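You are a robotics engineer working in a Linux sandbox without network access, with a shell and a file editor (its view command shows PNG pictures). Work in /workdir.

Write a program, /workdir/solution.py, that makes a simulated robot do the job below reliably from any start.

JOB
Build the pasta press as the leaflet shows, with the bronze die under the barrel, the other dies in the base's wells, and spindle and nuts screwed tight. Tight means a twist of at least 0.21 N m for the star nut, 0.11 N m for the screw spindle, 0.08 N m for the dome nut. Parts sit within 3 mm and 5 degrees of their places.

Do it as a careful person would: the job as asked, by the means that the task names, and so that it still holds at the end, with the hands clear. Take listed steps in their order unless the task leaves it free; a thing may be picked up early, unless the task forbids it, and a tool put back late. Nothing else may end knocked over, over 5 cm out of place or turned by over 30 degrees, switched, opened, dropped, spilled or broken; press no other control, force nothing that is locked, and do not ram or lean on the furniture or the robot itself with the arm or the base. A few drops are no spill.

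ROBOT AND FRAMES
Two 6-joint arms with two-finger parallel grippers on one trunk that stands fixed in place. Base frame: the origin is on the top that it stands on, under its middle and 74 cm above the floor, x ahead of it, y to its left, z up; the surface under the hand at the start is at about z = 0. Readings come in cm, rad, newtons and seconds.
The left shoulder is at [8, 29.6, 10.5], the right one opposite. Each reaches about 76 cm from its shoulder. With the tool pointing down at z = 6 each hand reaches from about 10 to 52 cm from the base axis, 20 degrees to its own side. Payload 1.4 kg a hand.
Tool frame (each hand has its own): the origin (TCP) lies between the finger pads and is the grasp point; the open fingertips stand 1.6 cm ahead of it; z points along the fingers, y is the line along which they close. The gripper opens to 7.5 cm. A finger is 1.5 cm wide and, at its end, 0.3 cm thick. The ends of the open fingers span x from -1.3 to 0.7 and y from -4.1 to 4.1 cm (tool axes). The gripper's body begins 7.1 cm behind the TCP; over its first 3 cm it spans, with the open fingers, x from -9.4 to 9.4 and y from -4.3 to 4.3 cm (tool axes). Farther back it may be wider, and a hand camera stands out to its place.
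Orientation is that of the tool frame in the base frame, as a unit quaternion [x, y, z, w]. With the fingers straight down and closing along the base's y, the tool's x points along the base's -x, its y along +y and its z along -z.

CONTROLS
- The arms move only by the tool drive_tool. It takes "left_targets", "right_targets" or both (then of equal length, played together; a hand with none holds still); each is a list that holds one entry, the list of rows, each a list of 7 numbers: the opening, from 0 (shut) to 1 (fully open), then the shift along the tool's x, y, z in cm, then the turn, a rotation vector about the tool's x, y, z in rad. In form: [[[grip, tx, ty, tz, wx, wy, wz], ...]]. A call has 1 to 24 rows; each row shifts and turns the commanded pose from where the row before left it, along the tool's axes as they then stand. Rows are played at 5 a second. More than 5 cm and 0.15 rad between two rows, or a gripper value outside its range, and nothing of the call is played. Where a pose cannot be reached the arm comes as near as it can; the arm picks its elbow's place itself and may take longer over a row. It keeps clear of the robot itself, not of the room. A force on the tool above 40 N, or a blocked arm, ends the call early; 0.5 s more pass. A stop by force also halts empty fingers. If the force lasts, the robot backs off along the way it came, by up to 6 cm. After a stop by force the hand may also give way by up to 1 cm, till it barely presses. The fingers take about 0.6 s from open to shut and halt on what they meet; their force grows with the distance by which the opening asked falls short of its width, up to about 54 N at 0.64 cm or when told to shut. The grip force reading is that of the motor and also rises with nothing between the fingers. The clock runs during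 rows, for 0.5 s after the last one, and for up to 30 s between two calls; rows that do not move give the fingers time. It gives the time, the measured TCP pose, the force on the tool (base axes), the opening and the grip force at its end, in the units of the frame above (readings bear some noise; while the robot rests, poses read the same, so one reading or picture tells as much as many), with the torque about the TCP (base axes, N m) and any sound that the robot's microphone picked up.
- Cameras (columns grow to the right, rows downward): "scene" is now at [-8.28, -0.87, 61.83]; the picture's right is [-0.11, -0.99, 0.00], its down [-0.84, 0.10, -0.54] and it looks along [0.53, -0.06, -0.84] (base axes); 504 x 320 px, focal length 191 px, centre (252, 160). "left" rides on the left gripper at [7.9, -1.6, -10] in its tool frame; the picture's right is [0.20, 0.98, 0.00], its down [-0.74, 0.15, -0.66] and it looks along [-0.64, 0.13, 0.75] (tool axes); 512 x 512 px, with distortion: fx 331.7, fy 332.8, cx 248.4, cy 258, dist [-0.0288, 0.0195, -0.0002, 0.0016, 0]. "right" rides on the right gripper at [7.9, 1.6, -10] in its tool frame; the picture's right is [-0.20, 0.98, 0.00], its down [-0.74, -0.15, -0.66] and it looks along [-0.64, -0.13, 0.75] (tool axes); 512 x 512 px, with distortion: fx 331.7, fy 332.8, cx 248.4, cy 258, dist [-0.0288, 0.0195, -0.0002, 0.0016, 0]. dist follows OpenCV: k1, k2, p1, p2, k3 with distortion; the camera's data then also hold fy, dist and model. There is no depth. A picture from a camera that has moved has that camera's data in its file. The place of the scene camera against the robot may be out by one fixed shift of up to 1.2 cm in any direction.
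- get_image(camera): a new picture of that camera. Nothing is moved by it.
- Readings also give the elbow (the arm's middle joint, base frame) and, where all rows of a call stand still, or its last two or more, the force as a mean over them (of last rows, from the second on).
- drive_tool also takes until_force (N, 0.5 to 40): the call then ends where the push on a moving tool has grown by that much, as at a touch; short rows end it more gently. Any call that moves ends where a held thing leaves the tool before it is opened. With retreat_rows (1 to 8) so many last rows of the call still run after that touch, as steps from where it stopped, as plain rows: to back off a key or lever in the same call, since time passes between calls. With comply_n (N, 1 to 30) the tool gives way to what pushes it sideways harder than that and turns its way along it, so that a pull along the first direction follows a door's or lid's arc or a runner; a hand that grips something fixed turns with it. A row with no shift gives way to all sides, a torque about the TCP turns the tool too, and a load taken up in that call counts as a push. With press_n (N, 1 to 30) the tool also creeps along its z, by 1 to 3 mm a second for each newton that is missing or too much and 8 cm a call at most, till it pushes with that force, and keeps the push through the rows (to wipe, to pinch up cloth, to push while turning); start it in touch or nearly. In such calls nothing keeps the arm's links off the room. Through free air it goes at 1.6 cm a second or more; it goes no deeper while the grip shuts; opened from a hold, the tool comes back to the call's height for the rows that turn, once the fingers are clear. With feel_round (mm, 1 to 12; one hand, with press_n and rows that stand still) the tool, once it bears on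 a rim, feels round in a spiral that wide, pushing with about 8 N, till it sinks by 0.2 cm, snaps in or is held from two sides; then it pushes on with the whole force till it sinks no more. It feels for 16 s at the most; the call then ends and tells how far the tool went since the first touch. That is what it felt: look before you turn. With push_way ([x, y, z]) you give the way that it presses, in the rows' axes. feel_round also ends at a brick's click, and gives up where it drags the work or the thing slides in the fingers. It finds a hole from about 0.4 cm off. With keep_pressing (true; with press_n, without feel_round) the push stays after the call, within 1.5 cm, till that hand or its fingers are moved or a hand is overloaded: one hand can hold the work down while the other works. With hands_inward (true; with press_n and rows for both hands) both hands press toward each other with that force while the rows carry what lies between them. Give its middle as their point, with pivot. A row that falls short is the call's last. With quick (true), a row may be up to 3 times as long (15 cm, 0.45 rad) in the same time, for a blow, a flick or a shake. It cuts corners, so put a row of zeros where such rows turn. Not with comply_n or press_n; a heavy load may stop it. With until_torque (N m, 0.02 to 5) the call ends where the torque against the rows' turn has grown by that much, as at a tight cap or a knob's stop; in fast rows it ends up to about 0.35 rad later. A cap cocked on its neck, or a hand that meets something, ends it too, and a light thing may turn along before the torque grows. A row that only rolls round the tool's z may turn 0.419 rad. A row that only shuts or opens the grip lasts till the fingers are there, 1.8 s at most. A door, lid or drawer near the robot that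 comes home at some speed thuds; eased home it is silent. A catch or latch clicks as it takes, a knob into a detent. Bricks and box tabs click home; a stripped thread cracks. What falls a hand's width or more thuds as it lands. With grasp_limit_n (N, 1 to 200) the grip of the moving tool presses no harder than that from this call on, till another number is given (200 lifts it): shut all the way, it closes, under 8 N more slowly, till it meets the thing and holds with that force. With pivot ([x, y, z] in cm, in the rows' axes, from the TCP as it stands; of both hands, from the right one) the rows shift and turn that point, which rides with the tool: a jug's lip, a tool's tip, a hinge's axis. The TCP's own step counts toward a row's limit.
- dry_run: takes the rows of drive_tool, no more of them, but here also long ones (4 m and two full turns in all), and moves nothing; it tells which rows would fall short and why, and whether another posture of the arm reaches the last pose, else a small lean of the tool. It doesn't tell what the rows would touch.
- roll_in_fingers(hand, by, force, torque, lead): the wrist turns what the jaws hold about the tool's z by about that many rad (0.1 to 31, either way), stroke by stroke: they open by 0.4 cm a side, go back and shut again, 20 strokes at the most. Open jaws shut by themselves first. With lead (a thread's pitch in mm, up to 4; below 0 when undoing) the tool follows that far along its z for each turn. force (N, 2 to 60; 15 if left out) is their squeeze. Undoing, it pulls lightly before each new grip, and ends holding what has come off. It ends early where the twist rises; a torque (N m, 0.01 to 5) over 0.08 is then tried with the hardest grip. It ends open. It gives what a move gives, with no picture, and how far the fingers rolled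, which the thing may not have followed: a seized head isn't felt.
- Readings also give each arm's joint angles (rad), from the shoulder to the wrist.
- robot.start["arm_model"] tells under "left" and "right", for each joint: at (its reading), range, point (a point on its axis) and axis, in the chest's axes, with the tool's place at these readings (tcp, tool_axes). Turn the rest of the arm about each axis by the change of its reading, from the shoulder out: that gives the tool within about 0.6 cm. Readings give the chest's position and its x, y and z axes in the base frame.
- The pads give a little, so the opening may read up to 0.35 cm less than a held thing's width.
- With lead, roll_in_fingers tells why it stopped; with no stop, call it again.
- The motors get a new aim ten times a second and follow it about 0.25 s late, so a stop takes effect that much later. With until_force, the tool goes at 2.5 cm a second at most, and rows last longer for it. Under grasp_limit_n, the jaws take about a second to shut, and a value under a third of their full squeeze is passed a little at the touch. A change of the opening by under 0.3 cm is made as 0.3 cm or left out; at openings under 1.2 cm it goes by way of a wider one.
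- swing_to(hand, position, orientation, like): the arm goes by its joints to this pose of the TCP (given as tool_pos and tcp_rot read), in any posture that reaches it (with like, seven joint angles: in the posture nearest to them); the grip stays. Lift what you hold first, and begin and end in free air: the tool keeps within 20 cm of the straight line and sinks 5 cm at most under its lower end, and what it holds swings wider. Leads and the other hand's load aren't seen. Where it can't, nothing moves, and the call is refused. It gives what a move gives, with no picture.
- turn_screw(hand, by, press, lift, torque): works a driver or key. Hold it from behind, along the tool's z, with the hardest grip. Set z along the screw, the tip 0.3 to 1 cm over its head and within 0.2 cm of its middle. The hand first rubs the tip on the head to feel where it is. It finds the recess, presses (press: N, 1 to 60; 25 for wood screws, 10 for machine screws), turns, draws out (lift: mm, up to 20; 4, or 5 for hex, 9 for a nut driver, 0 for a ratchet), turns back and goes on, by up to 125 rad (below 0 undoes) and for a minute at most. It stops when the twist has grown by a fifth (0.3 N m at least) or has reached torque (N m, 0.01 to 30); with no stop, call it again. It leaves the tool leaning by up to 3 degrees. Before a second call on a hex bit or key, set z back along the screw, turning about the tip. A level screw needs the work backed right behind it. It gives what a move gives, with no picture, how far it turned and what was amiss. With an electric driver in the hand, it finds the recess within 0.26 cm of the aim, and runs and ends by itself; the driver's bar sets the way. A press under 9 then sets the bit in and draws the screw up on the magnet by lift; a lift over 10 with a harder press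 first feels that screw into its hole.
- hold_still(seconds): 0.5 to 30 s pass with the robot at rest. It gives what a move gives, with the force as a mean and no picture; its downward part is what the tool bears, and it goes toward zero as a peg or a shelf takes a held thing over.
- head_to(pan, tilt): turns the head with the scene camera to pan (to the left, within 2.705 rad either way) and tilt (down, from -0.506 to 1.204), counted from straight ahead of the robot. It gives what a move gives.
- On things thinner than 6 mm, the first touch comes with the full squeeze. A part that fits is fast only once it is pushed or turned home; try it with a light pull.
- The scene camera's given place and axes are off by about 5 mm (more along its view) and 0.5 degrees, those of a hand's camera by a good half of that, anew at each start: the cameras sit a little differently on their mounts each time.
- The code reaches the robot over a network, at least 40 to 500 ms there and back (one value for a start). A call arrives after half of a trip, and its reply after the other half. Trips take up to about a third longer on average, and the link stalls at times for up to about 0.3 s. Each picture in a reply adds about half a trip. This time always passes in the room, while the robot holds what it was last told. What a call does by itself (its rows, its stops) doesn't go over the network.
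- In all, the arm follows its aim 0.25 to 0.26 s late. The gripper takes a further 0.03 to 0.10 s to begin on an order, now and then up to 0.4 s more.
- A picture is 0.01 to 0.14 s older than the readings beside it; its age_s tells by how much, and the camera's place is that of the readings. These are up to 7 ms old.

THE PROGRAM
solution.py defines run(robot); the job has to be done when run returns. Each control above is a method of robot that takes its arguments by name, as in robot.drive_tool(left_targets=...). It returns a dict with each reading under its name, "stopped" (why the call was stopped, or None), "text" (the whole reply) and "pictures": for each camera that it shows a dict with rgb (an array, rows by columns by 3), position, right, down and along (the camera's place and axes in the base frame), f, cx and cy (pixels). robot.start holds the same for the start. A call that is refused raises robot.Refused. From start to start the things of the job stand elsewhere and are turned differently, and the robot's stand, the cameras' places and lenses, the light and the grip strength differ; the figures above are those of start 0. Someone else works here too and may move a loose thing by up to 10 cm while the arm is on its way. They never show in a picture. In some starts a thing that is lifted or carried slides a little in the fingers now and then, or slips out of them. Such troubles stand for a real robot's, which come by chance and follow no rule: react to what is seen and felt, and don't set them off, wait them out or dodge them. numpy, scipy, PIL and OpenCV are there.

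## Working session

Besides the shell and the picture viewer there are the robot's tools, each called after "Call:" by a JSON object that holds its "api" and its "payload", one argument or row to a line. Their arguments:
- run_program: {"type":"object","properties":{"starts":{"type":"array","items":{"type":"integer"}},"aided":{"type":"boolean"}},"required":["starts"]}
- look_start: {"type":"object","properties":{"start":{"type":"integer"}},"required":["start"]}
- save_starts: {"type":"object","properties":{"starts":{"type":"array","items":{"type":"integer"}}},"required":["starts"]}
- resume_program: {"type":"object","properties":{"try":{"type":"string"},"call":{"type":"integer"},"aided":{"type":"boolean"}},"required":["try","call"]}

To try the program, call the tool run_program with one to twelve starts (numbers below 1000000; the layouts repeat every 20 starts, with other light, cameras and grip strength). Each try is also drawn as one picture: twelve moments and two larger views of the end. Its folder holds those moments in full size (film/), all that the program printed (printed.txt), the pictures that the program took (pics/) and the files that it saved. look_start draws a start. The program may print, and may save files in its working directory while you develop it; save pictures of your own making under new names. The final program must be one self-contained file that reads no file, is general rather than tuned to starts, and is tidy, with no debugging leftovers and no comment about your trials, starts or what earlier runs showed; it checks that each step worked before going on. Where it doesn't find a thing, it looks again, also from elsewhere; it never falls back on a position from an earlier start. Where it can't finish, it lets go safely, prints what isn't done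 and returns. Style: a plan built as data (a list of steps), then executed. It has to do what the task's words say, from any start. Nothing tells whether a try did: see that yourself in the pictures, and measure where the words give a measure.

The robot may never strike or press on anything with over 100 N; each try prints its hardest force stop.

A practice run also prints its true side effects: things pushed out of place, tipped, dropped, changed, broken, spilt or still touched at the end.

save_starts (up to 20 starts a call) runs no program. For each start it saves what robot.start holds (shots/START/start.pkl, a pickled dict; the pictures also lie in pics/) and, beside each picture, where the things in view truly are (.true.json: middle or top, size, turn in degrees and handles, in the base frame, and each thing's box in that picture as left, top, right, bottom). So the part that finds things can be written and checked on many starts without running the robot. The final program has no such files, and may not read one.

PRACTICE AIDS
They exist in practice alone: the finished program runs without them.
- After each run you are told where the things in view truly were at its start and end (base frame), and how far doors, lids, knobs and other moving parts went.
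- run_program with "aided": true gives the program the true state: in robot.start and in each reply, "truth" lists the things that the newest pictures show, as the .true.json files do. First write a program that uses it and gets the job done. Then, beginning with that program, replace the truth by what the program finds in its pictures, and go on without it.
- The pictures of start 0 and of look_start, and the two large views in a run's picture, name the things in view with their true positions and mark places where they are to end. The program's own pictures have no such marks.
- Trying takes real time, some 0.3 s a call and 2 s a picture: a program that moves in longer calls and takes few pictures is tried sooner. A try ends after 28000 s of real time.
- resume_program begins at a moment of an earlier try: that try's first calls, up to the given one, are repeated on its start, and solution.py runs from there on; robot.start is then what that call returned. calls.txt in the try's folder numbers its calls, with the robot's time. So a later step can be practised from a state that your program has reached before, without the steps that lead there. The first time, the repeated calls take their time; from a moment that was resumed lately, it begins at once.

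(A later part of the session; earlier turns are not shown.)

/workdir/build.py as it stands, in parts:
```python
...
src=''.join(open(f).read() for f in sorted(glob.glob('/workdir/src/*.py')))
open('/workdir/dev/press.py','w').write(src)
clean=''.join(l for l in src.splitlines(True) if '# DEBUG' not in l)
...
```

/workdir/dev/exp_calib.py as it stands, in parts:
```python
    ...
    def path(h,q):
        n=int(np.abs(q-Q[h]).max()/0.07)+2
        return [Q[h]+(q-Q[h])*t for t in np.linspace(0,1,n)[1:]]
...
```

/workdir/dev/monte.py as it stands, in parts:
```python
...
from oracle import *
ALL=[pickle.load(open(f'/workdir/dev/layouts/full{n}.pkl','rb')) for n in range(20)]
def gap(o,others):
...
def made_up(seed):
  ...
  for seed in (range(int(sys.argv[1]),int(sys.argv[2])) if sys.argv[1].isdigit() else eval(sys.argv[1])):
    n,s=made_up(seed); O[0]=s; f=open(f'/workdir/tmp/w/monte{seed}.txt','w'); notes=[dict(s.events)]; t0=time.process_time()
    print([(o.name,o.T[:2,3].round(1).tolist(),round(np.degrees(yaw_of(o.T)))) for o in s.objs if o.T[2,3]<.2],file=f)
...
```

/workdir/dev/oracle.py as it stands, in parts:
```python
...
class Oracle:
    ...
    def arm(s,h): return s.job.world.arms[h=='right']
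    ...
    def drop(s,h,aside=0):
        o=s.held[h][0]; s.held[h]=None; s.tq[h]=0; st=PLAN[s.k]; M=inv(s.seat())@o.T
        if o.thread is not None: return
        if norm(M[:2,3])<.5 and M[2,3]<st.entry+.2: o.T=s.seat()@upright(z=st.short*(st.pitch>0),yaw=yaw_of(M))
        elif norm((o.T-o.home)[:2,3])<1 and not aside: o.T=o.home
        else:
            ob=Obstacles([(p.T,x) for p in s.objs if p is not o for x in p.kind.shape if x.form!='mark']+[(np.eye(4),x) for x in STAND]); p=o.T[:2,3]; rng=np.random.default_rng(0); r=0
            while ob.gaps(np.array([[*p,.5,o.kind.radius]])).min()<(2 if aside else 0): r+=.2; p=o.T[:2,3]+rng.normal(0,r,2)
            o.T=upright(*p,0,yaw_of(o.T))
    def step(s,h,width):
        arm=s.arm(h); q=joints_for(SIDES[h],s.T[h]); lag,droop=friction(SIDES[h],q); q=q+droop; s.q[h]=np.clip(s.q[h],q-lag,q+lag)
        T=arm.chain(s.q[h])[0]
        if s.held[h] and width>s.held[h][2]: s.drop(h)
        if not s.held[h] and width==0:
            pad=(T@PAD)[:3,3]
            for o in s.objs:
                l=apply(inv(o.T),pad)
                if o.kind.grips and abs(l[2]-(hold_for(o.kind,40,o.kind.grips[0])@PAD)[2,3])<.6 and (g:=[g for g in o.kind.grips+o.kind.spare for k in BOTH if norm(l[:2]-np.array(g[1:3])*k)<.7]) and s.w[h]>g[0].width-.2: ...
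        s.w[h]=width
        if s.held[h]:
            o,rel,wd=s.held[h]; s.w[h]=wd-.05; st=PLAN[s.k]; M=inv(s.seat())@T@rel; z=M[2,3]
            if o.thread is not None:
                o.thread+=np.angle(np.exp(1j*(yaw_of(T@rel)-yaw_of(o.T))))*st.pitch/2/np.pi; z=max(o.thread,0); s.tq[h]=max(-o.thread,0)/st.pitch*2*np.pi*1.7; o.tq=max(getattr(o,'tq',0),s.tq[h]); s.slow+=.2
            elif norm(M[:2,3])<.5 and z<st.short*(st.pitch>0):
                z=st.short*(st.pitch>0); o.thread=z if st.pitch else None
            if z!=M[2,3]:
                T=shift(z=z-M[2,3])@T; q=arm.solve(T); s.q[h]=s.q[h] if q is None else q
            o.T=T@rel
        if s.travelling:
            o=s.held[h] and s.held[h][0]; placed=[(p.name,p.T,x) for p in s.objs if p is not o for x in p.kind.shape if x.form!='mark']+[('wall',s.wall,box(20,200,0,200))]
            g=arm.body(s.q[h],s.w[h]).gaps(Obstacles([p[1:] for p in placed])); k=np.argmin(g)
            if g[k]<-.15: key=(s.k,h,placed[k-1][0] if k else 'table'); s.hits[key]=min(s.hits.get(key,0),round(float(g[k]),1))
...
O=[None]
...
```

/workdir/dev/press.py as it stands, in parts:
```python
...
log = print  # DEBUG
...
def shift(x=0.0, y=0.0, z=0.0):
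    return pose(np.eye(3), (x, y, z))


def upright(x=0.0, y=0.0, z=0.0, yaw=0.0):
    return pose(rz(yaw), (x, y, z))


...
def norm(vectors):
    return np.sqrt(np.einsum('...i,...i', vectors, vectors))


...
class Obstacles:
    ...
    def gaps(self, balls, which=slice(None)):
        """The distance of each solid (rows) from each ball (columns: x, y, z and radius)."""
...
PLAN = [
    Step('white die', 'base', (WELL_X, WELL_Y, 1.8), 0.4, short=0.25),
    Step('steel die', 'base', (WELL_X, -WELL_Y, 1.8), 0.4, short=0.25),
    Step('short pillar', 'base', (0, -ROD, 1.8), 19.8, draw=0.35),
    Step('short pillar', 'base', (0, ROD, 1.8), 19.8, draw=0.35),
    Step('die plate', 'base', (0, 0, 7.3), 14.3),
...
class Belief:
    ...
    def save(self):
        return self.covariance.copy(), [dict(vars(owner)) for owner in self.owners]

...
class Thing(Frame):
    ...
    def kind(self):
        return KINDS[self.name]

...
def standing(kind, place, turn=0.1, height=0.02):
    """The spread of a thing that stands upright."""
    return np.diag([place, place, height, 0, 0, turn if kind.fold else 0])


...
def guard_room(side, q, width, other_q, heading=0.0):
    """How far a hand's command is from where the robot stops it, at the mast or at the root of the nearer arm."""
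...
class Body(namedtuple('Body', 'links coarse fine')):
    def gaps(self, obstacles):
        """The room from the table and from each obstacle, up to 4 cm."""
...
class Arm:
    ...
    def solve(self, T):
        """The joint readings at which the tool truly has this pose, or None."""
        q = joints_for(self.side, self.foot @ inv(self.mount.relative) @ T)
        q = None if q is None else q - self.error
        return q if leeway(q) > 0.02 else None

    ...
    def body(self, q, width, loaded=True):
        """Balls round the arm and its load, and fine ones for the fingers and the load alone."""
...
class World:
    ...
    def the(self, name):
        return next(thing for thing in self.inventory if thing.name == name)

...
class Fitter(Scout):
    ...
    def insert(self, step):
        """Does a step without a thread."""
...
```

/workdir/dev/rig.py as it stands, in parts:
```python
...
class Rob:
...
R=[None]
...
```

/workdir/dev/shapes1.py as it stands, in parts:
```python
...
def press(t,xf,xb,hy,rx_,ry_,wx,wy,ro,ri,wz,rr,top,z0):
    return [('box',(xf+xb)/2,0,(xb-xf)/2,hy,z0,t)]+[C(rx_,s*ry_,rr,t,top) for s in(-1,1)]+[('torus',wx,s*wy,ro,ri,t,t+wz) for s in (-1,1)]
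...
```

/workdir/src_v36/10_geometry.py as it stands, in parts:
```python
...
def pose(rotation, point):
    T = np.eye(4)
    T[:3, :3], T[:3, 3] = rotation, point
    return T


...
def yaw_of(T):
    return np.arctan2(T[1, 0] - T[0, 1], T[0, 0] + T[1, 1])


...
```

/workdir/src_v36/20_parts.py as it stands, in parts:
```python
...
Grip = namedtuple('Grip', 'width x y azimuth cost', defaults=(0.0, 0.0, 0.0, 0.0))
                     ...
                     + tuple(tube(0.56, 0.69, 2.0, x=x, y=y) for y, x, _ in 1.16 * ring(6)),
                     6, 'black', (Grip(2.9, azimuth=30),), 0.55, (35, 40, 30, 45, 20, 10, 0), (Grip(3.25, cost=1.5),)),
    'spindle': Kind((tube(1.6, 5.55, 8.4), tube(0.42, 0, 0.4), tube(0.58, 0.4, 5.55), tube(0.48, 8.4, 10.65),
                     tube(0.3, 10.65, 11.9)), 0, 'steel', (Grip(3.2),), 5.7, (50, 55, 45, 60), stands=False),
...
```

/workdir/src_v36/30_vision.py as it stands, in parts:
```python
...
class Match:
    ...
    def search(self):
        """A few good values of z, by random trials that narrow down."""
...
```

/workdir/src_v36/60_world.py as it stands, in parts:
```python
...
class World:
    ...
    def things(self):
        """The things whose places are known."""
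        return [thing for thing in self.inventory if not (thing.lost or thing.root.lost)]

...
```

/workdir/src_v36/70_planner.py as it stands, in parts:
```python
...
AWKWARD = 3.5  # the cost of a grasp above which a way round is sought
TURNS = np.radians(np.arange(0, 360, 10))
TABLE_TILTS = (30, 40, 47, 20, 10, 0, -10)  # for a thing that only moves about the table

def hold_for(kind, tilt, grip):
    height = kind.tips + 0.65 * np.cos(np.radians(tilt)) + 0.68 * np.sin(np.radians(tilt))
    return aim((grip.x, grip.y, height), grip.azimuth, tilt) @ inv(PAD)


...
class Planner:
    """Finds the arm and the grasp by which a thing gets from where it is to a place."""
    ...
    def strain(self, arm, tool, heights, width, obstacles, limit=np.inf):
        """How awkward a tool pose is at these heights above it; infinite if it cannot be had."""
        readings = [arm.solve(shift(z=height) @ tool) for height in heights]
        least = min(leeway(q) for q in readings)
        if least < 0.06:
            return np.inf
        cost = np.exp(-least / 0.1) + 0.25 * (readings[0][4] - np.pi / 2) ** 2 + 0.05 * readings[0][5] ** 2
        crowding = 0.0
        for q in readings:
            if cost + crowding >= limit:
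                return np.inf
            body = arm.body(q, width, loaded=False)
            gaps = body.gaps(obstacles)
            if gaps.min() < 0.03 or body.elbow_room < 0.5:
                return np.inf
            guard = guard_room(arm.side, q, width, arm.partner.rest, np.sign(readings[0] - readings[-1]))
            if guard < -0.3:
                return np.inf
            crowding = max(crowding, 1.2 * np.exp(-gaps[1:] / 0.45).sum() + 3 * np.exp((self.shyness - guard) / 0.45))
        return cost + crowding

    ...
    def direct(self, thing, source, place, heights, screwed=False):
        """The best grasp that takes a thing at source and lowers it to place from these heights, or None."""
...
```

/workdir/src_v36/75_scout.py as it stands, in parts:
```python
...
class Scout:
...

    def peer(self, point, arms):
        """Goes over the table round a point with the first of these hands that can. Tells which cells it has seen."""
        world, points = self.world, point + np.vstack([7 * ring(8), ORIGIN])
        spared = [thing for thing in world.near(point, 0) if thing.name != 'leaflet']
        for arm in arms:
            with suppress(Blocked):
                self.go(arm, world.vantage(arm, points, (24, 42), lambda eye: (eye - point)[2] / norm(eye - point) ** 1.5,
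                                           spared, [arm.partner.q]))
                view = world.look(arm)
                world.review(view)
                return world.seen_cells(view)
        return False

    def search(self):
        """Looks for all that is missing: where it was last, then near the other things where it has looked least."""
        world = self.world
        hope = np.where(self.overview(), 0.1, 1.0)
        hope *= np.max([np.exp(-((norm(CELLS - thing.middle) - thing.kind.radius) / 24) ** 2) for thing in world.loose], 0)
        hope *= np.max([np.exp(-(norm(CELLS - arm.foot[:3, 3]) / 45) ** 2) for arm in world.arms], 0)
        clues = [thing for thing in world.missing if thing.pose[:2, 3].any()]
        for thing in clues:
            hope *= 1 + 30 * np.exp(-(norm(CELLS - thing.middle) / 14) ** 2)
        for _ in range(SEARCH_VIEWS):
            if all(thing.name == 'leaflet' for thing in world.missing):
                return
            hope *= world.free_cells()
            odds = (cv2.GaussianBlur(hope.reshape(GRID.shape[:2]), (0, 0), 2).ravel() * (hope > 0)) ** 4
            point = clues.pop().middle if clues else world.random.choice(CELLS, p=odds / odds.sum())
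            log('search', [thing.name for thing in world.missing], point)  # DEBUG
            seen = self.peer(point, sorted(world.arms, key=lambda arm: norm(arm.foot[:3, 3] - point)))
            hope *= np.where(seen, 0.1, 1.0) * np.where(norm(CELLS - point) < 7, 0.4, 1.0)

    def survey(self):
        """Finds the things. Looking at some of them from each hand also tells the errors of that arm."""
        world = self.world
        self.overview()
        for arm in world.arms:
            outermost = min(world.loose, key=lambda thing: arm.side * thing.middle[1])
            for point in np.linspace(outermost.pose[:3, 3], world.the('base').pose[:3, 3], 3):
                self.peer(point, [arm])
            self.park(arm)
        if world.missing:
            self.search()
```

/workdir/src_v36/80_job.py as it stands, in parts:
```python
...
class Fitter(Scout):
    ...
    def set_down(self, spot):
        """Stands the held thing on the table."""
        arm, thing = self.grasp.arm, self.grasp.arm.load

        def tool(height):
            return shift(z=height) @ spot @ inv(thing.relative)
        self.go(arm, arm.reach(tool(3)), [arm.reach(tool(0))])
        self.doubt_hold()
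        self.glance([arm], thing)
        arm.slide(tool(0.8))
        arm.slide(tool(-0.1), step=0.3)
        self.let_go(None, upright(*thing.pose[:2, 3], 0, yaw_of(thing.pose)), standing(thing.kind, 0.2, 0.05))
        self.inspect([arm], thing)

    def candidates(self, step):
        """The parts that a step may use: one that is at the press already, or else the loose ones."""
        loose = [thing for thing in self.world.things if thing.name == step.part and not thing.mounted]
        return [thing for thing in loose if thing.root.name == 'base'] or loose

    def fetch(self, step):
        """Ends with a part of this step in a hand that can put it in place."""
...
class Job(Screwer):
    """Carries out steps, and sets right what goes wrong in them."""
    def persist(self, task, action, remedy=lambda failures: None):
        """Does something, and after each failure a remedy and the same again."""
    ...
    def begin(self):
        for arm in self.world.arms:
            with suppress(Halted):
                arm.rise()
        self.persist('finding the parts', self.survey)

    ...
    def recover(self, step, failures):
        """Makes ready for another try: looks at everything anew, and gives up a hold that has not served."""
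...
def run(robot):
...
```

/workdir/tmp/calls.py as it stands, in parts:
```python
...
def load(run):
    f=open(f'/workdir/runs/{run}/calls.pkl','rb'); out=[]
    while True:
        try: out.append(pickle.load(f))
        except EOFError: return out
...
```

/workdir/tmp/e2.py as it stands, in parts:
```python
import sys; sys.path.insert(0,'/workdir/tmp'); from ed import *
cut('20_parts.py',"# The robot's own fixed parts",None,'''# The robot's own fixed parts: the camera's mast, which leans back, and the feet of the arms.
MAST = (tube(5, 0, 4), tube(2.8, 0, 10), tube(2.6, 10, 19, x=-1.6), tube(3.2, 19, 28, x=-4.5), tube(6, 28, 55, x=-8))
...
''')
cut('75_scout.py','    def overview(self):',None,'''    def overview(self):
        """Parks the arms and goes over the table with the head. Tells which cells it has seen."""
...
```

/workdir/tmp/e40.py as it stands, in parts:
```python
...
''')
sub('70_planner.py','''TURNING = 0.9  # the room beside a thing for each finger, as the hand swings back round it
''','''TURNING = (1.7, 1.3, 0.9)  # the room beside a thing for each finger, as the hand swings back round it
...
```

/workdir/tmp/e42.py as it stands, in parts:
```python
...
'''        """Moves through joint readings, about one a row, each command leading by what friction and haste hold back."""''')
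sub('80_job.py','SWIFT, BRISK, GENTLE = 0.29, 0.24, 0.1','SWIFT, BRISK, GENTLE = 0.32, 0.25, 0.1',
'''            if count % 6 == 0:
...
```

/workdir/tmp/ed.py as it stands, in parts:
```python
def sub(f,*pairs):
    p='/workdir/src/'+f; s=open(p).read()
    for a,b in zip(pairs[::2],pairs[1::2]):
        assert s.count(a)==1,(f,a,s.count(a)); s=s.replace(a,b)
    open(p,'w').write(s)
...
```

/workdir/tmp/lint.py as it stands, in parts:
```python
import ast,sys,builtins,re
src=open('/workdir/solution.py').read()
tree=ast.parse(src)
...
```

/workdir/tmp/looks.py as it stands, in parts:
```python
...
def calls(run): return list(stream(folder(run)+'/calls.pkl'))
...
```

```bash
cd /workdir; python3 - <<'E'
import pickle,glob,json,re
seen={}
for f in sorted(glob.glob('runs/*/calls.pkl')):
    n=int(re.search(r'start(\d+)',f)[1])%20
    try:
        fh=open(f,'rb'); k=0
        while k<80:
            rec=pickle.load(fh); k+=1
            for t in rec[2].get('truth') or []:
                if t['name'] in('star nut','dome nut') and t['centre'][2]<1.5: seen.setdefault(n,set()).add((t['name'][0],round(t['centre'][0],1),round(t['centre'][1],1),t['yaw']))
    except Exception as e: pass
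for f in glob.glob('shots/*/pics/*.true.json'):
    n=int(f.split('/')[1])%20
    for t in json.load(open(f))['things']:
        if t['name'] in('star nut','dome nut'): seen.setdefault(n,set()).add((t['name'][0],round(t['centre'][0],1),round(t['centre'][1],1),t['yaw']))
for n in sorted(seen): print(n,sorted(seen[n])[:7])
E
head -n 60 tmp/w/monte2.txt | tail -n 22 | cut -c1-200; grep -n "grasp" tmp/w/monte2.txt | head -20
```

```text
0 [('d', 53.4, -46.2, -74.0), ('s', 15.8, 14.4, -77.0), ('s', 21.6, 7.8, -68.0)]
1 [('s', 17.8, 42.8, -114.0), ('s', 18.8, 32.3, -78.0), ('s', 18.8, 32.4, -78.0), ('s', 22.9, -8.4, 170.0), ('s', 23.0, -8.4, 170.0)]
2 [('s', 11.4, 42.4, -117.0), ('s', 26.0, 50.9, -74.0)]
3 [('d', 15.8, -20.4, -82.0), ('s', 11.9, 38.3, -109.0), ('s', 24.6, 43.8, -120.0), ('s', 25.3, 49.1, -118.0)]
4 [('s', 23.3, 51.2, -105.0)]
5 [('s', 21.2, 35.4, -61.0)]
6 [('s', 11.2, 42.1, -67.0), ('s', 26.1, 53.9, -58.0)]
7 [('s', 15.5, 44.8, -115.0), ('s', 26.6, 54.5, -98.0)]
8 [('s', 7.0, 45.6, -60.0), ('s', 11.2, 39.4, -115.0)]
9 [('d', 16.6, -30.9, -98.0), ('s', 7.1, 44.9, -115.0), ('s', 14.0, 48.3, -103.0), ('s', 14.1, 48.4, -104.0), ('s', 14.1, 48.5, -103.0)]
10 [('s', 17.4, 42.4, -125.0), ('s', 27.1, 44.5, -87.0)]
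11 [('s', 20.7, -1.6, -81.0)]
12 [('s', 21.5, 33.2, -91.0), ('s', 26.3, 47.9, -52.0)]
13 [('s', 14.4, 37.2, -84.0), ('s', 31.8, 47.5, -60.0)]
14 [('d', 25.2, -34.4, -89.0)]
15 [('s', 27.0, 38.2, -65.0)]
16 [('s', 24.6, 33.3, -113.0)]
17 [('d', 13.5, -27.0, -105.0), ('s', 14.9, 45.1, -105.0), ('s', 18.3, 29.4, -74.0)]
18 [('s', 31.5, 42.4, -100.0)]
19 [('s', 23.6, 39.3, -54.0)]
22 60 cpu 4    travel right [-0.01 -0.   -0.    0.   -0.    0.  ] False
22 60 cpu 4 STEP 0 white die
22 60 cpu 5 grasp right 1.538298134803853 30 False
23 65 cpu 5    travel right [-0. -0. -0. -0. -0.  0.] False
24 66 cpu 5 forget white die
24 66 cpu 5 TROUBLE the white die is not where it should be
25 71 cpu 5    travel right [-0.01 -0.01  0.01  0.   -0.   -0.  ] False
26 71 cpu 5       option white die 0.9 [ 38.42 -11.83] -0.49839910556723305
26 71 cpu 5 found white die 0.9 [ 38.42 -11.83] -0.49839910556723305
26 71 cpu 5 grasp left 1.5785187892360537 30 False
28 79 cpu 6    travel left [-0.01 -0.   -0.01  0.   -0.    0.  ] False
33 85 cpu 6    approach [ 0.04 -0.01  0.05]
34 87 cpu 6 gripped 4.75 off [ 0.01 -0.01  0.    0.    0.    0.  ]
37 96 cpu 6    travel left [-0. -0.  0.  0. -0. -0.] False
38 102 cpu 7    travel right [ 0.   -0.01  0.    0.    0.   -0.  ] False
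41 105 cpu 7    approach [-0.07 -0.05  0.02]
43 106 cpu 7 miss [-0.01 -0.    0.   -0.    0.   -0.  ]
44 107 cpu 7 in -0.007995266598517903
46 108 cpu 7 seen [ 0.   -0.01 -0.01 -0.    0.   -0.  ]
46 108 cpu 7 down [ 0.   -0.01 -0.01 -0.    0.   -0.  ]
50 112 cpu 7 check [0. 0. 0.]
50 112 cpu 7 STEP 1 steel die
41:22 60 cpu 5 grasp right 1.538298134803853 30 False
48:26 71 cpu 5 grasp left 1.5785187892360537 30 False
61:50 112 cpu 7 grasp left 1.565110842783269 30 False
75:75 159 cpu 10 grasp left 0.3427796820606219 62 False
88:102 208 cpu 12 grasp left 0.45516253844230875 30 True
93:118 239 cpu 13 grasp left 0.45544925026793154 62 False
106:143 284 cpu 15 grasp left 0.23869881320347672 30 True
112:160 316 cpu 16 grasp left 0.23840140562708 30 True
117:174 337 cpu 17 grasp left 0.23840140562708 30 True
122:188 358 cpu 18 grasp left 0.23840140562708 30 True
127:202 379 cpu 19 grasp left 0.23840140562708 30 True
132:216 400 cpu 20 grasp left 0.23840140562708 30 True
139:233 430 cpu 21 grasp right 0.43316309188555296 20 True
144:248 453 cpu 22 grasp right 0.43649995481239656 20 True
149:262 473 cpu 23 grasp right 0.43651671185459257 20 True
154:276 493 cpu 24 grasp right 0.43677297843946417 20 True
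159:290 513 cpu 25 grasp right 0.4366048745495103 20 True
164:304 533 cpu 26 grasp right 0.43649638741487007 20 True
171:321 561 cpu 27 grasp right 0.7759887687545537 30 True
176:337 593 cpu 28 grasp left 0.778041798186103 20 True
```

```bash
cd /workdir; python3 - <<'E'
import sys,pickle
sys.path.insert(0,'/workdir/tmp')
from ed import *
sub('70_planner.py', "TABLE_TILTS = (30, 40, 47, 20, 10, 0, -10)", "TABLE_TILTS = (30, 40, 47, 20, 10, 0, -10, -20, -30, -40)")
sub('70_planner.py', "0.68 * np.sin(np.radians(tilt))", "0.68 * np.sin(np.radians(abs(tilt)))")
sub('70_planner.py', "if gaps.min() < 0.03 or body.elbow_room < 0.5:", "if gaps.min() < 0.03 or body.elbow_room < -1.0:")
sub('70_planner.py', """            crowding = max(crowding, 1.2 * np.exp(-gaps[1:] / 0.45).sum() + 3 * np.exp((self.shyness - guard) / 0.45))
""", """            folded = AWKWARD - body.elbow_room if body.elbow_room < 0.5 else 0.0
            crowding = max(crowding, 1.2 * np.exp(-gaps[1:] / 0.45).sum() + 3 * np.exp((self.shyness - guard) / 0.45) + folded)
""")
sub('20_parts.py', "(35, 40, 30, 45, 20, 10, 0), (Grip(3.25, cost=1.5),)),", """(35, 40, 30, 45, 20, 10, 0),
                     tuple(Grip(3.25, azimuth=a, cost=1.5) for a in (0, 10, 20, 40, 50))),""")
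sys.path.insert(0,'/workdir/dev')
import numpy as np
from press import upright
for n,old,new in ((3,(18,42),(11.9,38.3,-19)),(8,(16,60),(11.2,39.4,-25)),(12,(12,54),(26.3,47.9,38)),(17,(14,-27),(13.5,-27,0))):
    L=pickle.load(open(f'/workdir/dev/layouts/full{n}.pkl','rb'))
    k=min(range(len(L)),key=lambda k:np.hypot(*(L[k][1][:2,3]-old))); print(L[k][0],L[k][1][:2,3]); L[k]=(L[k][0],upright(*new[:2],0,np.radians(new[2])))
    pickle.dump(L,open(f'/workdir/dev/layouts/full{n}.pkl','wb'))
E
python3 build.py; cat > tmp/feas3.py <<'E'
"""P(feasible) under sampled arm errors"""
import sys,pickle,glob,time
sys.path.insert(0,'/workdir/dev')
import press
from press import *
np.set_printoptions(precision=2,suppress=True,linewidth=170)
jobs=[pickle.load(open(sorted(glob.glob(f'/workdir/runs/035_start{s}/st/*.pkl'),key=lambda f:int(f.split('/')[-1][:-4]))[8],'rb'))[0] for s in (402,406,411,412)]
for name,x,y in eval(sys.argv[1]):
    out=[]; t0=time.time()
    for k,job in enumerate(jobs):
        w=job.world; P=job.planner; P.shyness=0; P.failed=[]; w.bounds[:]=0; th=w.the(name); kind=th.kind
        for t in w.inventory: t.lost=True
        th.parent=None; src=upright(x,y,0,k*.27)
        g=P.direct(th,src,upright(25,np.sign(y)*45),(0,5))
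        if not g: out.append('-'); continue
        qs=[g.arm.solve(shift(z=h)@src@g.hold) for h in (0,5)]; wd=g.width+1.6
        out.append(f'{g.cost:.1f} t{g.tilt} w{g.width} g{min(guard_room(g.arm.side,q,wd,g.arm.partner.rest) for q in qs):.2f} e{min(g.arm.body(q,wd).elbow_room for q in qs):.1f}')
    print(name,x,y,' | '.join(out),f'{time.time()-t0:.1f}s',flush=True)
E
export OMP_NUM_THREADS=1; python3 tmp/feas3.py "[('star nut',x,y) for x,y in ((11.9,38.3),(11.2,39.4),(11.3,42),(11.8,37),(13,36),(14,34),(14.5,31),(14.4,37.2),(13,25),(15.5,30))]" > tmp/f1.txt & python3 tmp/feas3.py "[('dome nut',x,y) for x,y in ((13.5,-27),(15.1,-32.5),(12.9,-36.2),(14.7,-28.7),(14.8,-31.4),(12,-24))]+[('piston',15,-27),('piston',14,-30),('crosshead',14.5,26.3),('crosshead',14.7,24.6)]" > tmp/f2.txt; wait; cat tmp/f1.txt tmp/f2.txt
```

```text
star nut [18.0193804  42.44563662]
star nut [15.50518644 60.44398328]
star nut [11.90276498 53.68279106]
dome nut [ 13.5529795  -27.02303108]
star nut 11.9 38.3 4.1 t-20 w3.25 g0.80 e1.0 | 7.9 t-20 w3.25 g0.26 e-0.2 | 4.4 t-30 w3.25 g0.53 e0.6 | 7.1 t-20 w3.25 g-0.09 e0.9 1.1s
star nut 11.2 39.4 2.4 t-40 w2.9 g0.87 e0.7 | 7.1 t-40 w2.9 g0.47 e-0.1 | 6.2 t-20 w2.9 g0.20 e1.2 | 3.2 t-40 w2.9 g0.29 e0.7 1.1s
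star nut 11.3 42 1.3 t-10 w2.9 g1.49 e1.8 | 1.5 t-30 w2.9 g1.20 e0.8 | 1.4 t-30 w2.9 g2.16 e1.3 | 1.6 t-20 w2.9 g0.95 e1.7 1.3s
star nut 11.8 37 12.4 t-40 w3.25 g0.04 e-0.5 | - | - | - 0.9s
star nut 13 36 5.3 t-40 w3.25 g0.59 e0.5 | - | 9.4 t-40 w3.25 g0.11 e-0.7 | 6.4 t-40 w3.25 g0.43 e1.4 1.1s
star nut 14 34 3.7 t-40 w3.25 g0.91 e1.3 | - | 5.5 t-40 w2.9 g-0.10 e0.8 | 2.9 t-30 w2.9 g0.50 e1.5 1.2s
star nut 14.5 31 3.7 t-40 w3.25 g0.69 e1.0 | 9.2 t-40 w3.25 g-0.29 e-0.4 | 6.1 t-30 w2.9 g0.29 e0.2 | 3.7 t-40 w3.25 g0.90 e1.3 1.3s
star nut 14.4 37.2 1.4 t-20 w2.9 g1.14 e1.2 | 4.7 t-40 w3.25 g0.12 e0.7 | 2.0 t-30 w2.9 g0.68 e0.9 | 2.0 t-30 w2.9 g1.22 e2.7 1.2s
star nut 13 25 3.7 t-40 w3.25 g0.60 e1.1 | 7.4 t-30 w3.25 g-0.08 e0.1 | 5.1 t-40 w3.25 g-0.06 e0.5 | 3.6 t-40 w3.25 g0.92 e0.8 1.4s
star nut 15.5 30 1.9 t-40 w2.9 g0.97 e1.3 | 3.6 t-40 w2.9 g-0.07 e0.6 | 3.1 t-20 w3.25 g0.81 e0.8 | 2.9 t-20 w3.25 g1.21 e1.1 1.4s
dome nut 13.5 -27 1.7 t-30 w2.5 g0.71 e1.0 | 2.6 t-30 w2.5 g0.40 e0.6 | 2.0 t-20 w2.5 g0.77 e0.6 | 3.2 t-30 w2.5 g0.12 e1.3 1.1s
dome nut 15.1 -32.5 1.2 t-20 w2.5 g1.80 e1.8 | 1.4 t-20 w2.5 g1.01 e1.1 | 1.2 t-20 w2.5 g1.65 e1.4 | 1.4 t-20 w2.5 g0.99 e1.6 1.2s
dome nut 12.9 -36.2 9.4 t-30 w2.5 g-0.03 e0.1 | - | 9.8 t-30 w2.5 g-0.43 e-0.6 | - 0.9s
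dome nut 14.7 -28.7 1.4 t-30 w2.5 g1.35 e1.2 | 1.7 t-20 w2.5 g0.76 e1.1 | 1.4 t-20 w2.5 g1.06 e0.7 | 1.7 t-30 w2.5 g0.88 e1.8 1.3s
dome nut 14.8 -31.4 1.4 t-30 w2.5 g1.29 e1.1 | 1.7 t-20 w2.5 g0.72 e1.0 | 1.4 t-30 w2.5 g1.48 e0.7 | 1.8 t-30 w2.5 g0.82 e1.8 1.3s
dome nut 12 -24 1.6 t-30 w2.5 g1.20 e1.2 | 2.0 t-20 w2.5 g0.64 e1.0 | 1.5 t-20 w2.5 g1.10 e0.7 | 2.4 t-20 w2.5 g0.45 e0.9 1.3s
piston 15 -27 1.2 t-10 w1.7 g1.78 e1.1 | 1.7 t-10 w1.7 g0.61 e1.1 | 1.1 t-10 w1.7 g1.81 e0.8 | 1.8 t-10 w1.7 g0.65 e1.4 1.0s
piston 14 -30 5.6 t-10 w1.7 g0.33 e0.1 | 8.6 t-20 w1.7 g-0.28 e-0.1 | 6.7 t-20 w1.7 g0.51 e-0.5 | - 0.8s
crosshead 14.5 26.3 4.4 t-40 w3.0 g0.45 e1.2 | 2.1 t-40 w3.0 g2.05 e1.2 | 1.9 t-30 w3.0 g2.16 e1.3 | 1.8 t-20 w3.0 g1.46 e1.2 0.5s
crosshead 14.7 24.6 2.3 t-30 w3.0 g1.22 e1.6 | 1.7 t-20 w3.0 g1.75 e0.7 | 1.7 t-20 w3.0 g2.21 e1.3 | 1.7 t-20 w3.0 g2.41 e1.9 0.6s
```

```bash
cd /workdir; cat > tmp/t_plate.py <<'E'
import sys; sys.path.insert(0,'/workdir/dev')
from monte import *
n,s=made_up(2); O[0]=s
press.log=lambda *a:None
_c=Planner.choose; cnt=[0]
def choose(p,step,things,place):
    r=_c(p,step,things,place)
    if step.part=='die plate':
        t=things[0]; d=p.direct(t,t.pose,place,step.heights)
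        sec=r.spot is not None and p.direct(t,r.spot,place,step.heights)
        print('at',t.pose[:2,3],np.degrees(yaw_of(t.pose)).round(),'direct',d and (d.cost,d.arm.name,d.tilt),'plan',r.cost,r.spot is not None and (r.spot[:2,3],np.degrees(yaw_of(r.spot)).round()),sec and (sec.cost,sec.arm.name,sec.tilt)); cnt[0]+=1
        if cnt[0]>3: raise SystemExit
    return r
Planner.choose=choose
run(s)
E
export OMP_NUM_THREADS=1; python3 dev/oracle.py "[3]" > tmp/or3.txt 2>&1 & python3 tmp/t_plate.py; wait; cat tmp/or3.txt
```

```text
fitting the white die: the white die is not where it should be
at [20.76 -6.84] 6.0 direct None plan 0.48908283563159505 (array([21.03, -6.15]), np.float64(30.0)) (np.float64(0.2503840224281183), 'right', 45)
at [20.76 -6.84] 6.0 direct None plan 0.48638536141568844 (array([21.03, -6.15]), np.float64(30.0)) (np.float64(0.24798395578860843), 'right', 45)
at [20.76 -6.84] 6.0 direct None plan 0.48638536141568844 (array([21.03, -6.15]), np.float64(30.0)) (np.float64(0.24798395578860843), 'right', 45)
at [20.76 -6.84] 6.0 direct None plan 0.48638536141568844 (array([21.03, -6.15]), np.float64(30.0)) (np.float64(0.24798395578860843), 'right', 45)
3 sim 1636 (gripped 181) calls 826 pics 211 cpu 65 ['5:  4.9', 'l108', '14: staged 4.0', 'l108', 'l114', 'l108'] {} [np.float64(0.37), np.float64(0.32), np.float64(0.36), np.float64(0.52)]
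```

```bash
cd /workdir; python3 - <<'E'
import sys,pickle
sys.path.insert(0,'/workdir/tmp')
from ed import *
sub('80_job.py', "standing(thing.kind, 0.2, 0.05))", "standing(thing.kind, 0.2, 0.03 * thing.kind.fold))")
sub('75_scout.py', '''    def peer(self, point, arms):
        """Goes over the table round a point with the first of these hands that can. Tells which cells it has seen."""''', '''    def peer(self, point, arms=None):
        """Goes over the table round a point with the nearest hand that can. Tells which cells it has seen."""''')
sub('75_scout.py', """        for arm in arms:
            with suppress(Blocked):""", """        for arm in sorted(arms or world.arms, key=lambda arm: norm(arm.foot[:3, 3] - point)):
            with suppress(Blocked):""")
sub('75_scout.py', """            seen = self.peer(point, sorted(world.arms, key=lambda arm: norm(arm.foot[:3, 3] - point)))
            hope *= np.where(seen, 0.1, 1.0) *""", """            hope *= np.where(self.peer(point), 0.1, 1.0) *""")
sub('80_job.py', """            return
        self.search()
""", """            return
        if not self.grasp and failures > 1:
            for thing in self.candidates(step):
                self.peer(thing.middle)
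        self.search()
""")
E
cat > dev/exp_foot.py <<'E'
"""survey, then fetch the nut that is nearest to an arm's foot"""
from rig import *
import dataclasses
def run(robot):
    R[0]=rob=Rob(robot); job=Job(rob); rob.job=job
    try:
        job.begin(); save(job,0)
        nuts=sorted([t for t in job.world.things if t.name in('star nut','dome nut')],key=lambda t:min(norm((t.pose-a.foot)[:2,3]) for a in job.world.arms))
        nut=nuts[0]; log('NUT',nut.name,nut.pose[:3,3])
        step=PLAN[14] if nut.name=='star nut' else dataclasses.replace(PLAN[17],onto='base',seat=(0,0,25.85))
        name=nut.name; other=[t for t in nuts if t.name==name and t is not nut]
        job.candidates=lambda step:[t for t in job.world.things if t.name==name and t not in other]
        def remedy(f):
            save(job,1)
            if f>2: raise KeyboardInterrupt
            job.recover(step,f)
        job.persist('fetch',lambda: job.grasp or job.fetch(step),remedy); save(job,2)
        print('held',job.grasp.arm.name,job.grasp.arm.width)
    except KeyboardInterrupt: print('gave up')
    except Exception: log(traceback.format_exc()[-1200:]); print('CRASH',traceback.format_exc()[-300:])
    print('real',round(time.time()-rob.t0),'cpu',round(time.process_time()))
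E
python3 build.py exp_foot; cat solution.py; sed -i 's/^            g=arm.body/            g=arm.body/; s/elif norm((o.T-o.home)\[:2,3\])<1 and not aside/elif o.home[2,3]>.3 and norm((o.T-o.home)[:2,3])<1 and not aside/' dev/oracle.py; cp dev/press.py tmp/mc/press.py; (OMP_NUM_THREADS=1 nohup nice -n 19 python3 dev/monte.py "[6,20,30,45,51,53,57,2]+list(range(77,200))" 0 /workdir/tmp/mc > tmp/monte1.txt 2>&1 &)
```

```text
import sys
sys.path.insert(0,'/workdir/dev')
from exp_foot import run
```

Call:
{"api": "run_program", "payload": {
  "starts": [503,523,528,537],
  "aided": true
}}

```text
start 503: the program ran to its end; ended at 16 s after 6 calls; force stops 0; side effects: none; picture: runs/037_start503/film.png
truly, at the start (base frame, cm): press base middle [27.6, 7.8, 10.8], turned -89.0 degrees; short pillar middle [43.6, 37.2, 3.6], turned -79.0 degrees; long pillar middle [42.5, 42.6, 5.6], turned -79.0 degrees; brass washer middle [36.4, 41.3, 1.8], turned -79.0 degrees; short pillar middle [45.8, 26.4, 3.6], turned -78.0 degrees; long pillar middle [44.7, 31.8, 5.6], turned -78.0 degrees; brass washer middle [37.5, 35.9, 1.8], turned -78.0 degrees; die plate middle [24.4, -11.8, 0.7], turned -94.0 degrees; crosshead bar middle [28.8, 31.4, 1.1], turned -92.0 degrees; bronze die middle [43.5, 4.7, 0.7], turned -78.0 degrees; white die middle [37.0, -6.7, 0.7], turned -98.0 degrees; steel die middle [34.5, 51.4, 0.7], turned -59.0 degrees; brass barrel middle [36.0, -21.7, 3.1], turned -96.0 degrees; nylon piston middle [15.3, -26.6, 2.5], turned -76.0 degrees; hand wheel middle [34.0, -35.3, 1.2], turned -80.0 degrees; star nut middle [25.3, 49.1, 1.0], turned -118.0 degrees
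truly, at the end (base frame, cm): press base middle [27.6, 7.8, 10.8], turned -89.0 degrees; short pillar middle [43.6, 37.2, 3.6], turned -79.0 degrees; long pillar middle [42.5, 42.6, 5.6], turned -79.0 degrees; brass washer middle [36.4, 41.3, 1.8], turned -79.0 degrees; short pillar middle [45.8, 26.4, 3.6], turned -78.0 degrees; long pillar middle [44.7, 31.8, 5.6], turned -78.0 degrees; brass washer middle [37.5, 35.9, 1.8], turned -78.0 degrees; die plate middle [24.4, -11.8, 0.7], turned -94.0 degrees; crosshead bar middle [28.8, 31.4, 1.1], turned -92.0 degrees; bronze die middle [43.5, 4.7, 0.7], turned -78.0 degrees; white die middle [37.0, -6.7, 0.7], turned -98.0 degrees; steel die middle [34.5, 51.4, 0.7], turned -59.0 degrees; brass barrel middle [36.0, -21.7, 3.1], turned -96.0 degrees; nylon piston middle [15.3, -26.6, 2.5], turned -76.0 degrees; hand wheel middle [34.0, -35.3, 1.2], turned -80.0 degrees; star nut middle [25.3, 49.1, 1.0], turned -118.0 degrees
CRASH ~~~~~^^^^^^^^^^^^^^^^^^^^^^^^^^^^^^^^^^^^^^^^^^^^^^
  File "/workdir/dev/press.py", line 674, in sightings
    log('        sight', kind.colour, score, cost, x, y, yaw, np.array(tint))  # DEBUG
                                      ^^^^^
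NameError: name 'score' is not defined. Did you mean: 'some'?

real 18 cpu 3

start 523: the program ran to its end; ended at 18 s after 6 calls; force stops 0; side effects: none; picture: runs/037_start523/film.png
truly, at the start (base frame, cm): press base middle [27.6, 7.8, 10.8], turned -89.0 degrees; short pillar middle [43.6, 37.1, 3.6], turned -78.0 degrees; long pillar middle [42.5, 42.5, 5.6], turned -78.0 degrees; short pillar middle [45.8, 26.4, 3.6], turned -78.0 degrees; long pillar middle [44.7, 31.7, 5.6], turned -78.0 degrees; die plate middle [24.4, -11.8, 0.7], turned -94.0 degrees; crosshead bar middle [28.8, 31.4, 1.1], turned -92.0 degrees; bronze die middle [43.5, 4.7, 0.7], turned -78.0 degrees; white die middle [37.0, -6.7, 0.7], turned -98.0 degrees; steel die middle [34.5, 51.4, 0.7], turned -59.0 degrees; brass barrel middle [36.0, -21.7, 3.1], turned -96.0 degrees; nylon piston middle [15.3, -26.6, 2.5], turned -76.0 degrees; hand wheel middle [34.0, -35.3, 1.2], turned -80.0 degrees; star nut middle [25.3, 49.1, 1.0], turned -118.0 degrees; screw spindle middle [38.9, 27.8, 6.8], turned -78.0 degrees; dome nut middle [15.8, -20.4, 1.0], turned -82.0 degrees
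truly, at the end (base frame, cm): press base middle [27.6, 7.8, 10.8], turned -89.0 degrees; short pillar middle [43.6, 37.1, 3.6], turned -78.0 degrees; long pillar middle [42.5, 42.5, 5.6], turned -78.0 degrees; short pillar middle [45.8, 26.4, 3.6], turned -78.0 degrees; long pillar middle [44.7, 31.7, 5.6], turned -78.0 degrees; die plate middle [24.4, -11.8, 0.7], turned -94.0 degrees; crosshead bar middle [28.8, 31.4, 1.1], turned -92.0 degrees; bronze die middle [43.5, 4.7, 0.7], turned -78.0 degrees; white die middle [37.0, -6.7, 0.7], turned -98.0 degrees; steel die middle [34.5, 51.4, 0.7], turned -59.0 degrees; brass barrel middle [36.0, -21.7, 3.1], turned -96.0 degrees; nylon piston middle [15.3, -26.6, 2.5], turned -76.0 degrees; hand wheel middle [34.0, -35.3, 1.2], turned -80.0 degrees; star nut middle [25.3, 49.1, 1.0], turned -118.0 degrees; screw spindle middle [38.9, 27.8, 6.8], turned -78.0 degrees; dome nut middle [15.8, -20.4, 1.0], turned -82.0 degrees
CRASH ~~~~~^^^^^^^^^^^^^^^^^^^^^^^^^^^^^^^^^^^^^^^^^^^^^^
  File "/workdir/dev/press.py", line 674, in sightings
    log('        sight', kind.colour, score, cost, x, y, yaw, np.array(tint))  # DEBUG
                                      ^^^^^
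NameError: name 'score' is not defined. Did you mean: 'some'?

real 19 cpu 3

start 528: the program ran to its end; ended at 16 s after 7 calls; force stops 0; side effects: none; picture: runs/037_start528/film.png
truly, at the start (base frame, cm): press base middle [28.5, 14.8, 10.8], turned -97.0 degrees; short pillar middle [36.0, 42.3, 3.6], turned -80.0 degrees; long pillar middle [35.0, 47.7, 5.6], turned -80.0 degrees; brass washer middle [28.9, 46.6, 1.8], turned -80.0 degrees; short pillar middle [37.8, 31.4, 3.6], turned -80.0 degrees; long pillar middle [36.9, 36.9, 5.6], turned -80.0 degrees; brass washer middle [29.8, 41.2, 1.8], turned -80.0 degrees; die plate middle [13.6, -0.5, 0.7], turned -81.0 degrees; crosshead bar middle [14.9, 24.5, 1.1], turned -93.0 degrees; bronze die middle [35.2, 0.3, 0.7], turned -72.0 degrees; white die middle [26.0, -8.6, 0.7], turned -116.0 degrees; steel die middle [33.5, 56.4, 0.7], turned -97.0 degrees; brass barrel middle [31.4, -16.6, 3.1], turned -87.0 degrees; nylon piston middle [9.3, -13.5, 2.5], turned -77.0 degrees; hand wheel middle [29.7, -30.3, 1.2], turned -66.0 degrees; star nut middle [11.2, 39.4, 1.0], turned -115.0 degrees
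truly, at the end (base frame, cm): press base middle [28.5, 14.8, 10.8], turned -97.0 degrees; short pillar middle [36.0, 42.3, 3.6], turned -80.0 degrees; long pillar middle [35.0, 47.7, 5.6], turned -80.0 degrees; brass washer middle [28.9, 46.6, 1.8], turned -80.0 degrees; short pillar middle [37.8, 31.4, 3.6], turned -80.0 degrees; long pillar middle [36.9, 36.9, 5.6], turned -80.0 degrees; brass washer middle [29.8, 41.2, 1.8], turned -80.0 degrees; die plate middle [13.6, -0.5, 0.7], turned -81.0 degrees; crosshead bar middle [14.9, 24.5, 1.1], turned -93.0 degrees; bronze die middle [35.2, 0.3, 0.7], turned -72.0 degrees; white die middle [26.0, -8.6, 0.7], turned -116.0 degrees; steel die middle [33.5, 56.4, 0.7], turned -97.0 degrees; brass barrel middle [31.4, -16.6, 3.1], turned -87.0 degrees; nylon piston middle [9.3, -13.5, 2.5], turned -77.0 degrees; hand wheel middle [29.7, -30.3, 1.2], turned -66.0 degrees; star nut middle [11.2, 39.4, 1.0], turned -115.0 degrees
CRASH ~~~~~^^^^^^^^^^^^^^^^^^^^^^^^^^^^^^^^^^^^^^^^^^^^^^
  File "/workdir/dev/press.py", line 674, in sightings
    log('        sight', kind.colour, score, cost, x, y, yaw, np.array(tint))  # DEBUG
                                      ^^^^^
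NameError: name 'score' is not defined. Did you mean: 'some'?

real 16 cpu 3

start 537: the program ran to its end; ended at 18 s after 7 calls; force stops 0; side effects: none; picture: runs/037_start537/film.png
truly, at the start (base frame, cm): press base middle [29.2, 8.9, 10.8], turned -80.0 degrees; short pillar middle [45.0, 36.8, 3.6], turned -89.0 degrees; long pillar middle [44.9, 42.3, 5.6], turned -89.0 degrees; brass washer middle [38.7, 42.2, 1.8], turned -89.0 degrees; short pillar middle [45.3, 25.8, 3.6], turned -89.0 degrees; long pillar middle [45.1, 31.3, 5.6], turned -89.0 degrees; brass washer middle [38.8, 36.7, 1.8], turned -89.0 degrees; die plate middle [17.0, -12.1, 0.7], turned -90.0 degrees; crosshead bar middle [27.7, 30.4, 1.1], turned -124.0 degrees; bronze die middle [33.4, -5.8, 0.7], turned -83.0 degrees; white die middle [26.3, -11.1, 0.7], turned -79.0 degrees; brass barrel middle [35.7, -22.3, 3.1], turned -90.0 degrees; nylon piston middle [24.0, -24.7, 2.5], turned -69.0 degrees; hand wheel middle [32.2, -35.0, 1.2], turned -80.0 degrees; star nut middle [18.3, 29.4, 1.0], turned -74.0 degrees; star nut middle [14.9, 45.1, 1.0], turned -105.0 degrees
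truly, at the end (base frame, cm): press base middle [29.2, 8.9, 10.8], turned -80.0 degrees; short pillar middle [45.0, 36.8, 3.6], turned -89.0 degrees; long pillar middle [44.9, 42.3, 5.6], turned -89.0 degrees; brass washer middle [38.7, 42.2, 1.8], turned -89.0 degrees; short pillar middle [45.3, 25.8, 3.6], turned -89.0 degrees; long pillar middle [45.1, 31.3, 5.6], turned -89.0 degrees; brass washer middle [38.8, 36.7, 1.8], turned -89.0 degrees; die plate middle [17.0, -12.1, 0.7], turned -90.0 degrees; crosshead bar middle [27.7, 30.4, 1.1], turned -124.0 degrees; bronze die middle [33.4, -5.8, 0.7], turned -83.0 degrees; white die middle [26.3, -11.1, 0.7], turned -79.0 degrees; steel die middle [30.4, 49.5, 0.7], turned -101.0 degrees; brass barrel middle [35.7, -22.3, 3.1], turned -90.0 degrees; nylon piston middle [24.0, -24.7, 2.5], turned -69.0 degrees; hand wheel middle [32.2, -35.0, 1.2], turned -80.0 degrees; star nut middle [18.3, 29.4, 1.0], turned -74.0 degrees
CRASH ~~~~~^^^^^^^^^^^^^^^^^^^^^^^^^^^^^^^^^^^^^^^^^^^^^^
  File "/workdir/dev/press.py", line 674, in sightings
    log('        sight', kind.colour, score, cost, x, y, yaw, np.array(tint))  # DEBUG
                                      ^^^^^
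NameError: name 'score' is not defined. Did you mean: 'some'?

real 19 cpu 2
```

```bash
cd /workdir; sed -i "/log('        sight', kind.colour/d" src/30_vision.py; python3 build.py exp_foot; sed "s#/workdir/solution.py#/workdir/dev/press.py#" tmp/lint.py | python3 -
```

```text
unused defs ['run']
unused attrs []
undefined []
long lines [1683, 1989, 2243, 2256]
blank runs []
```

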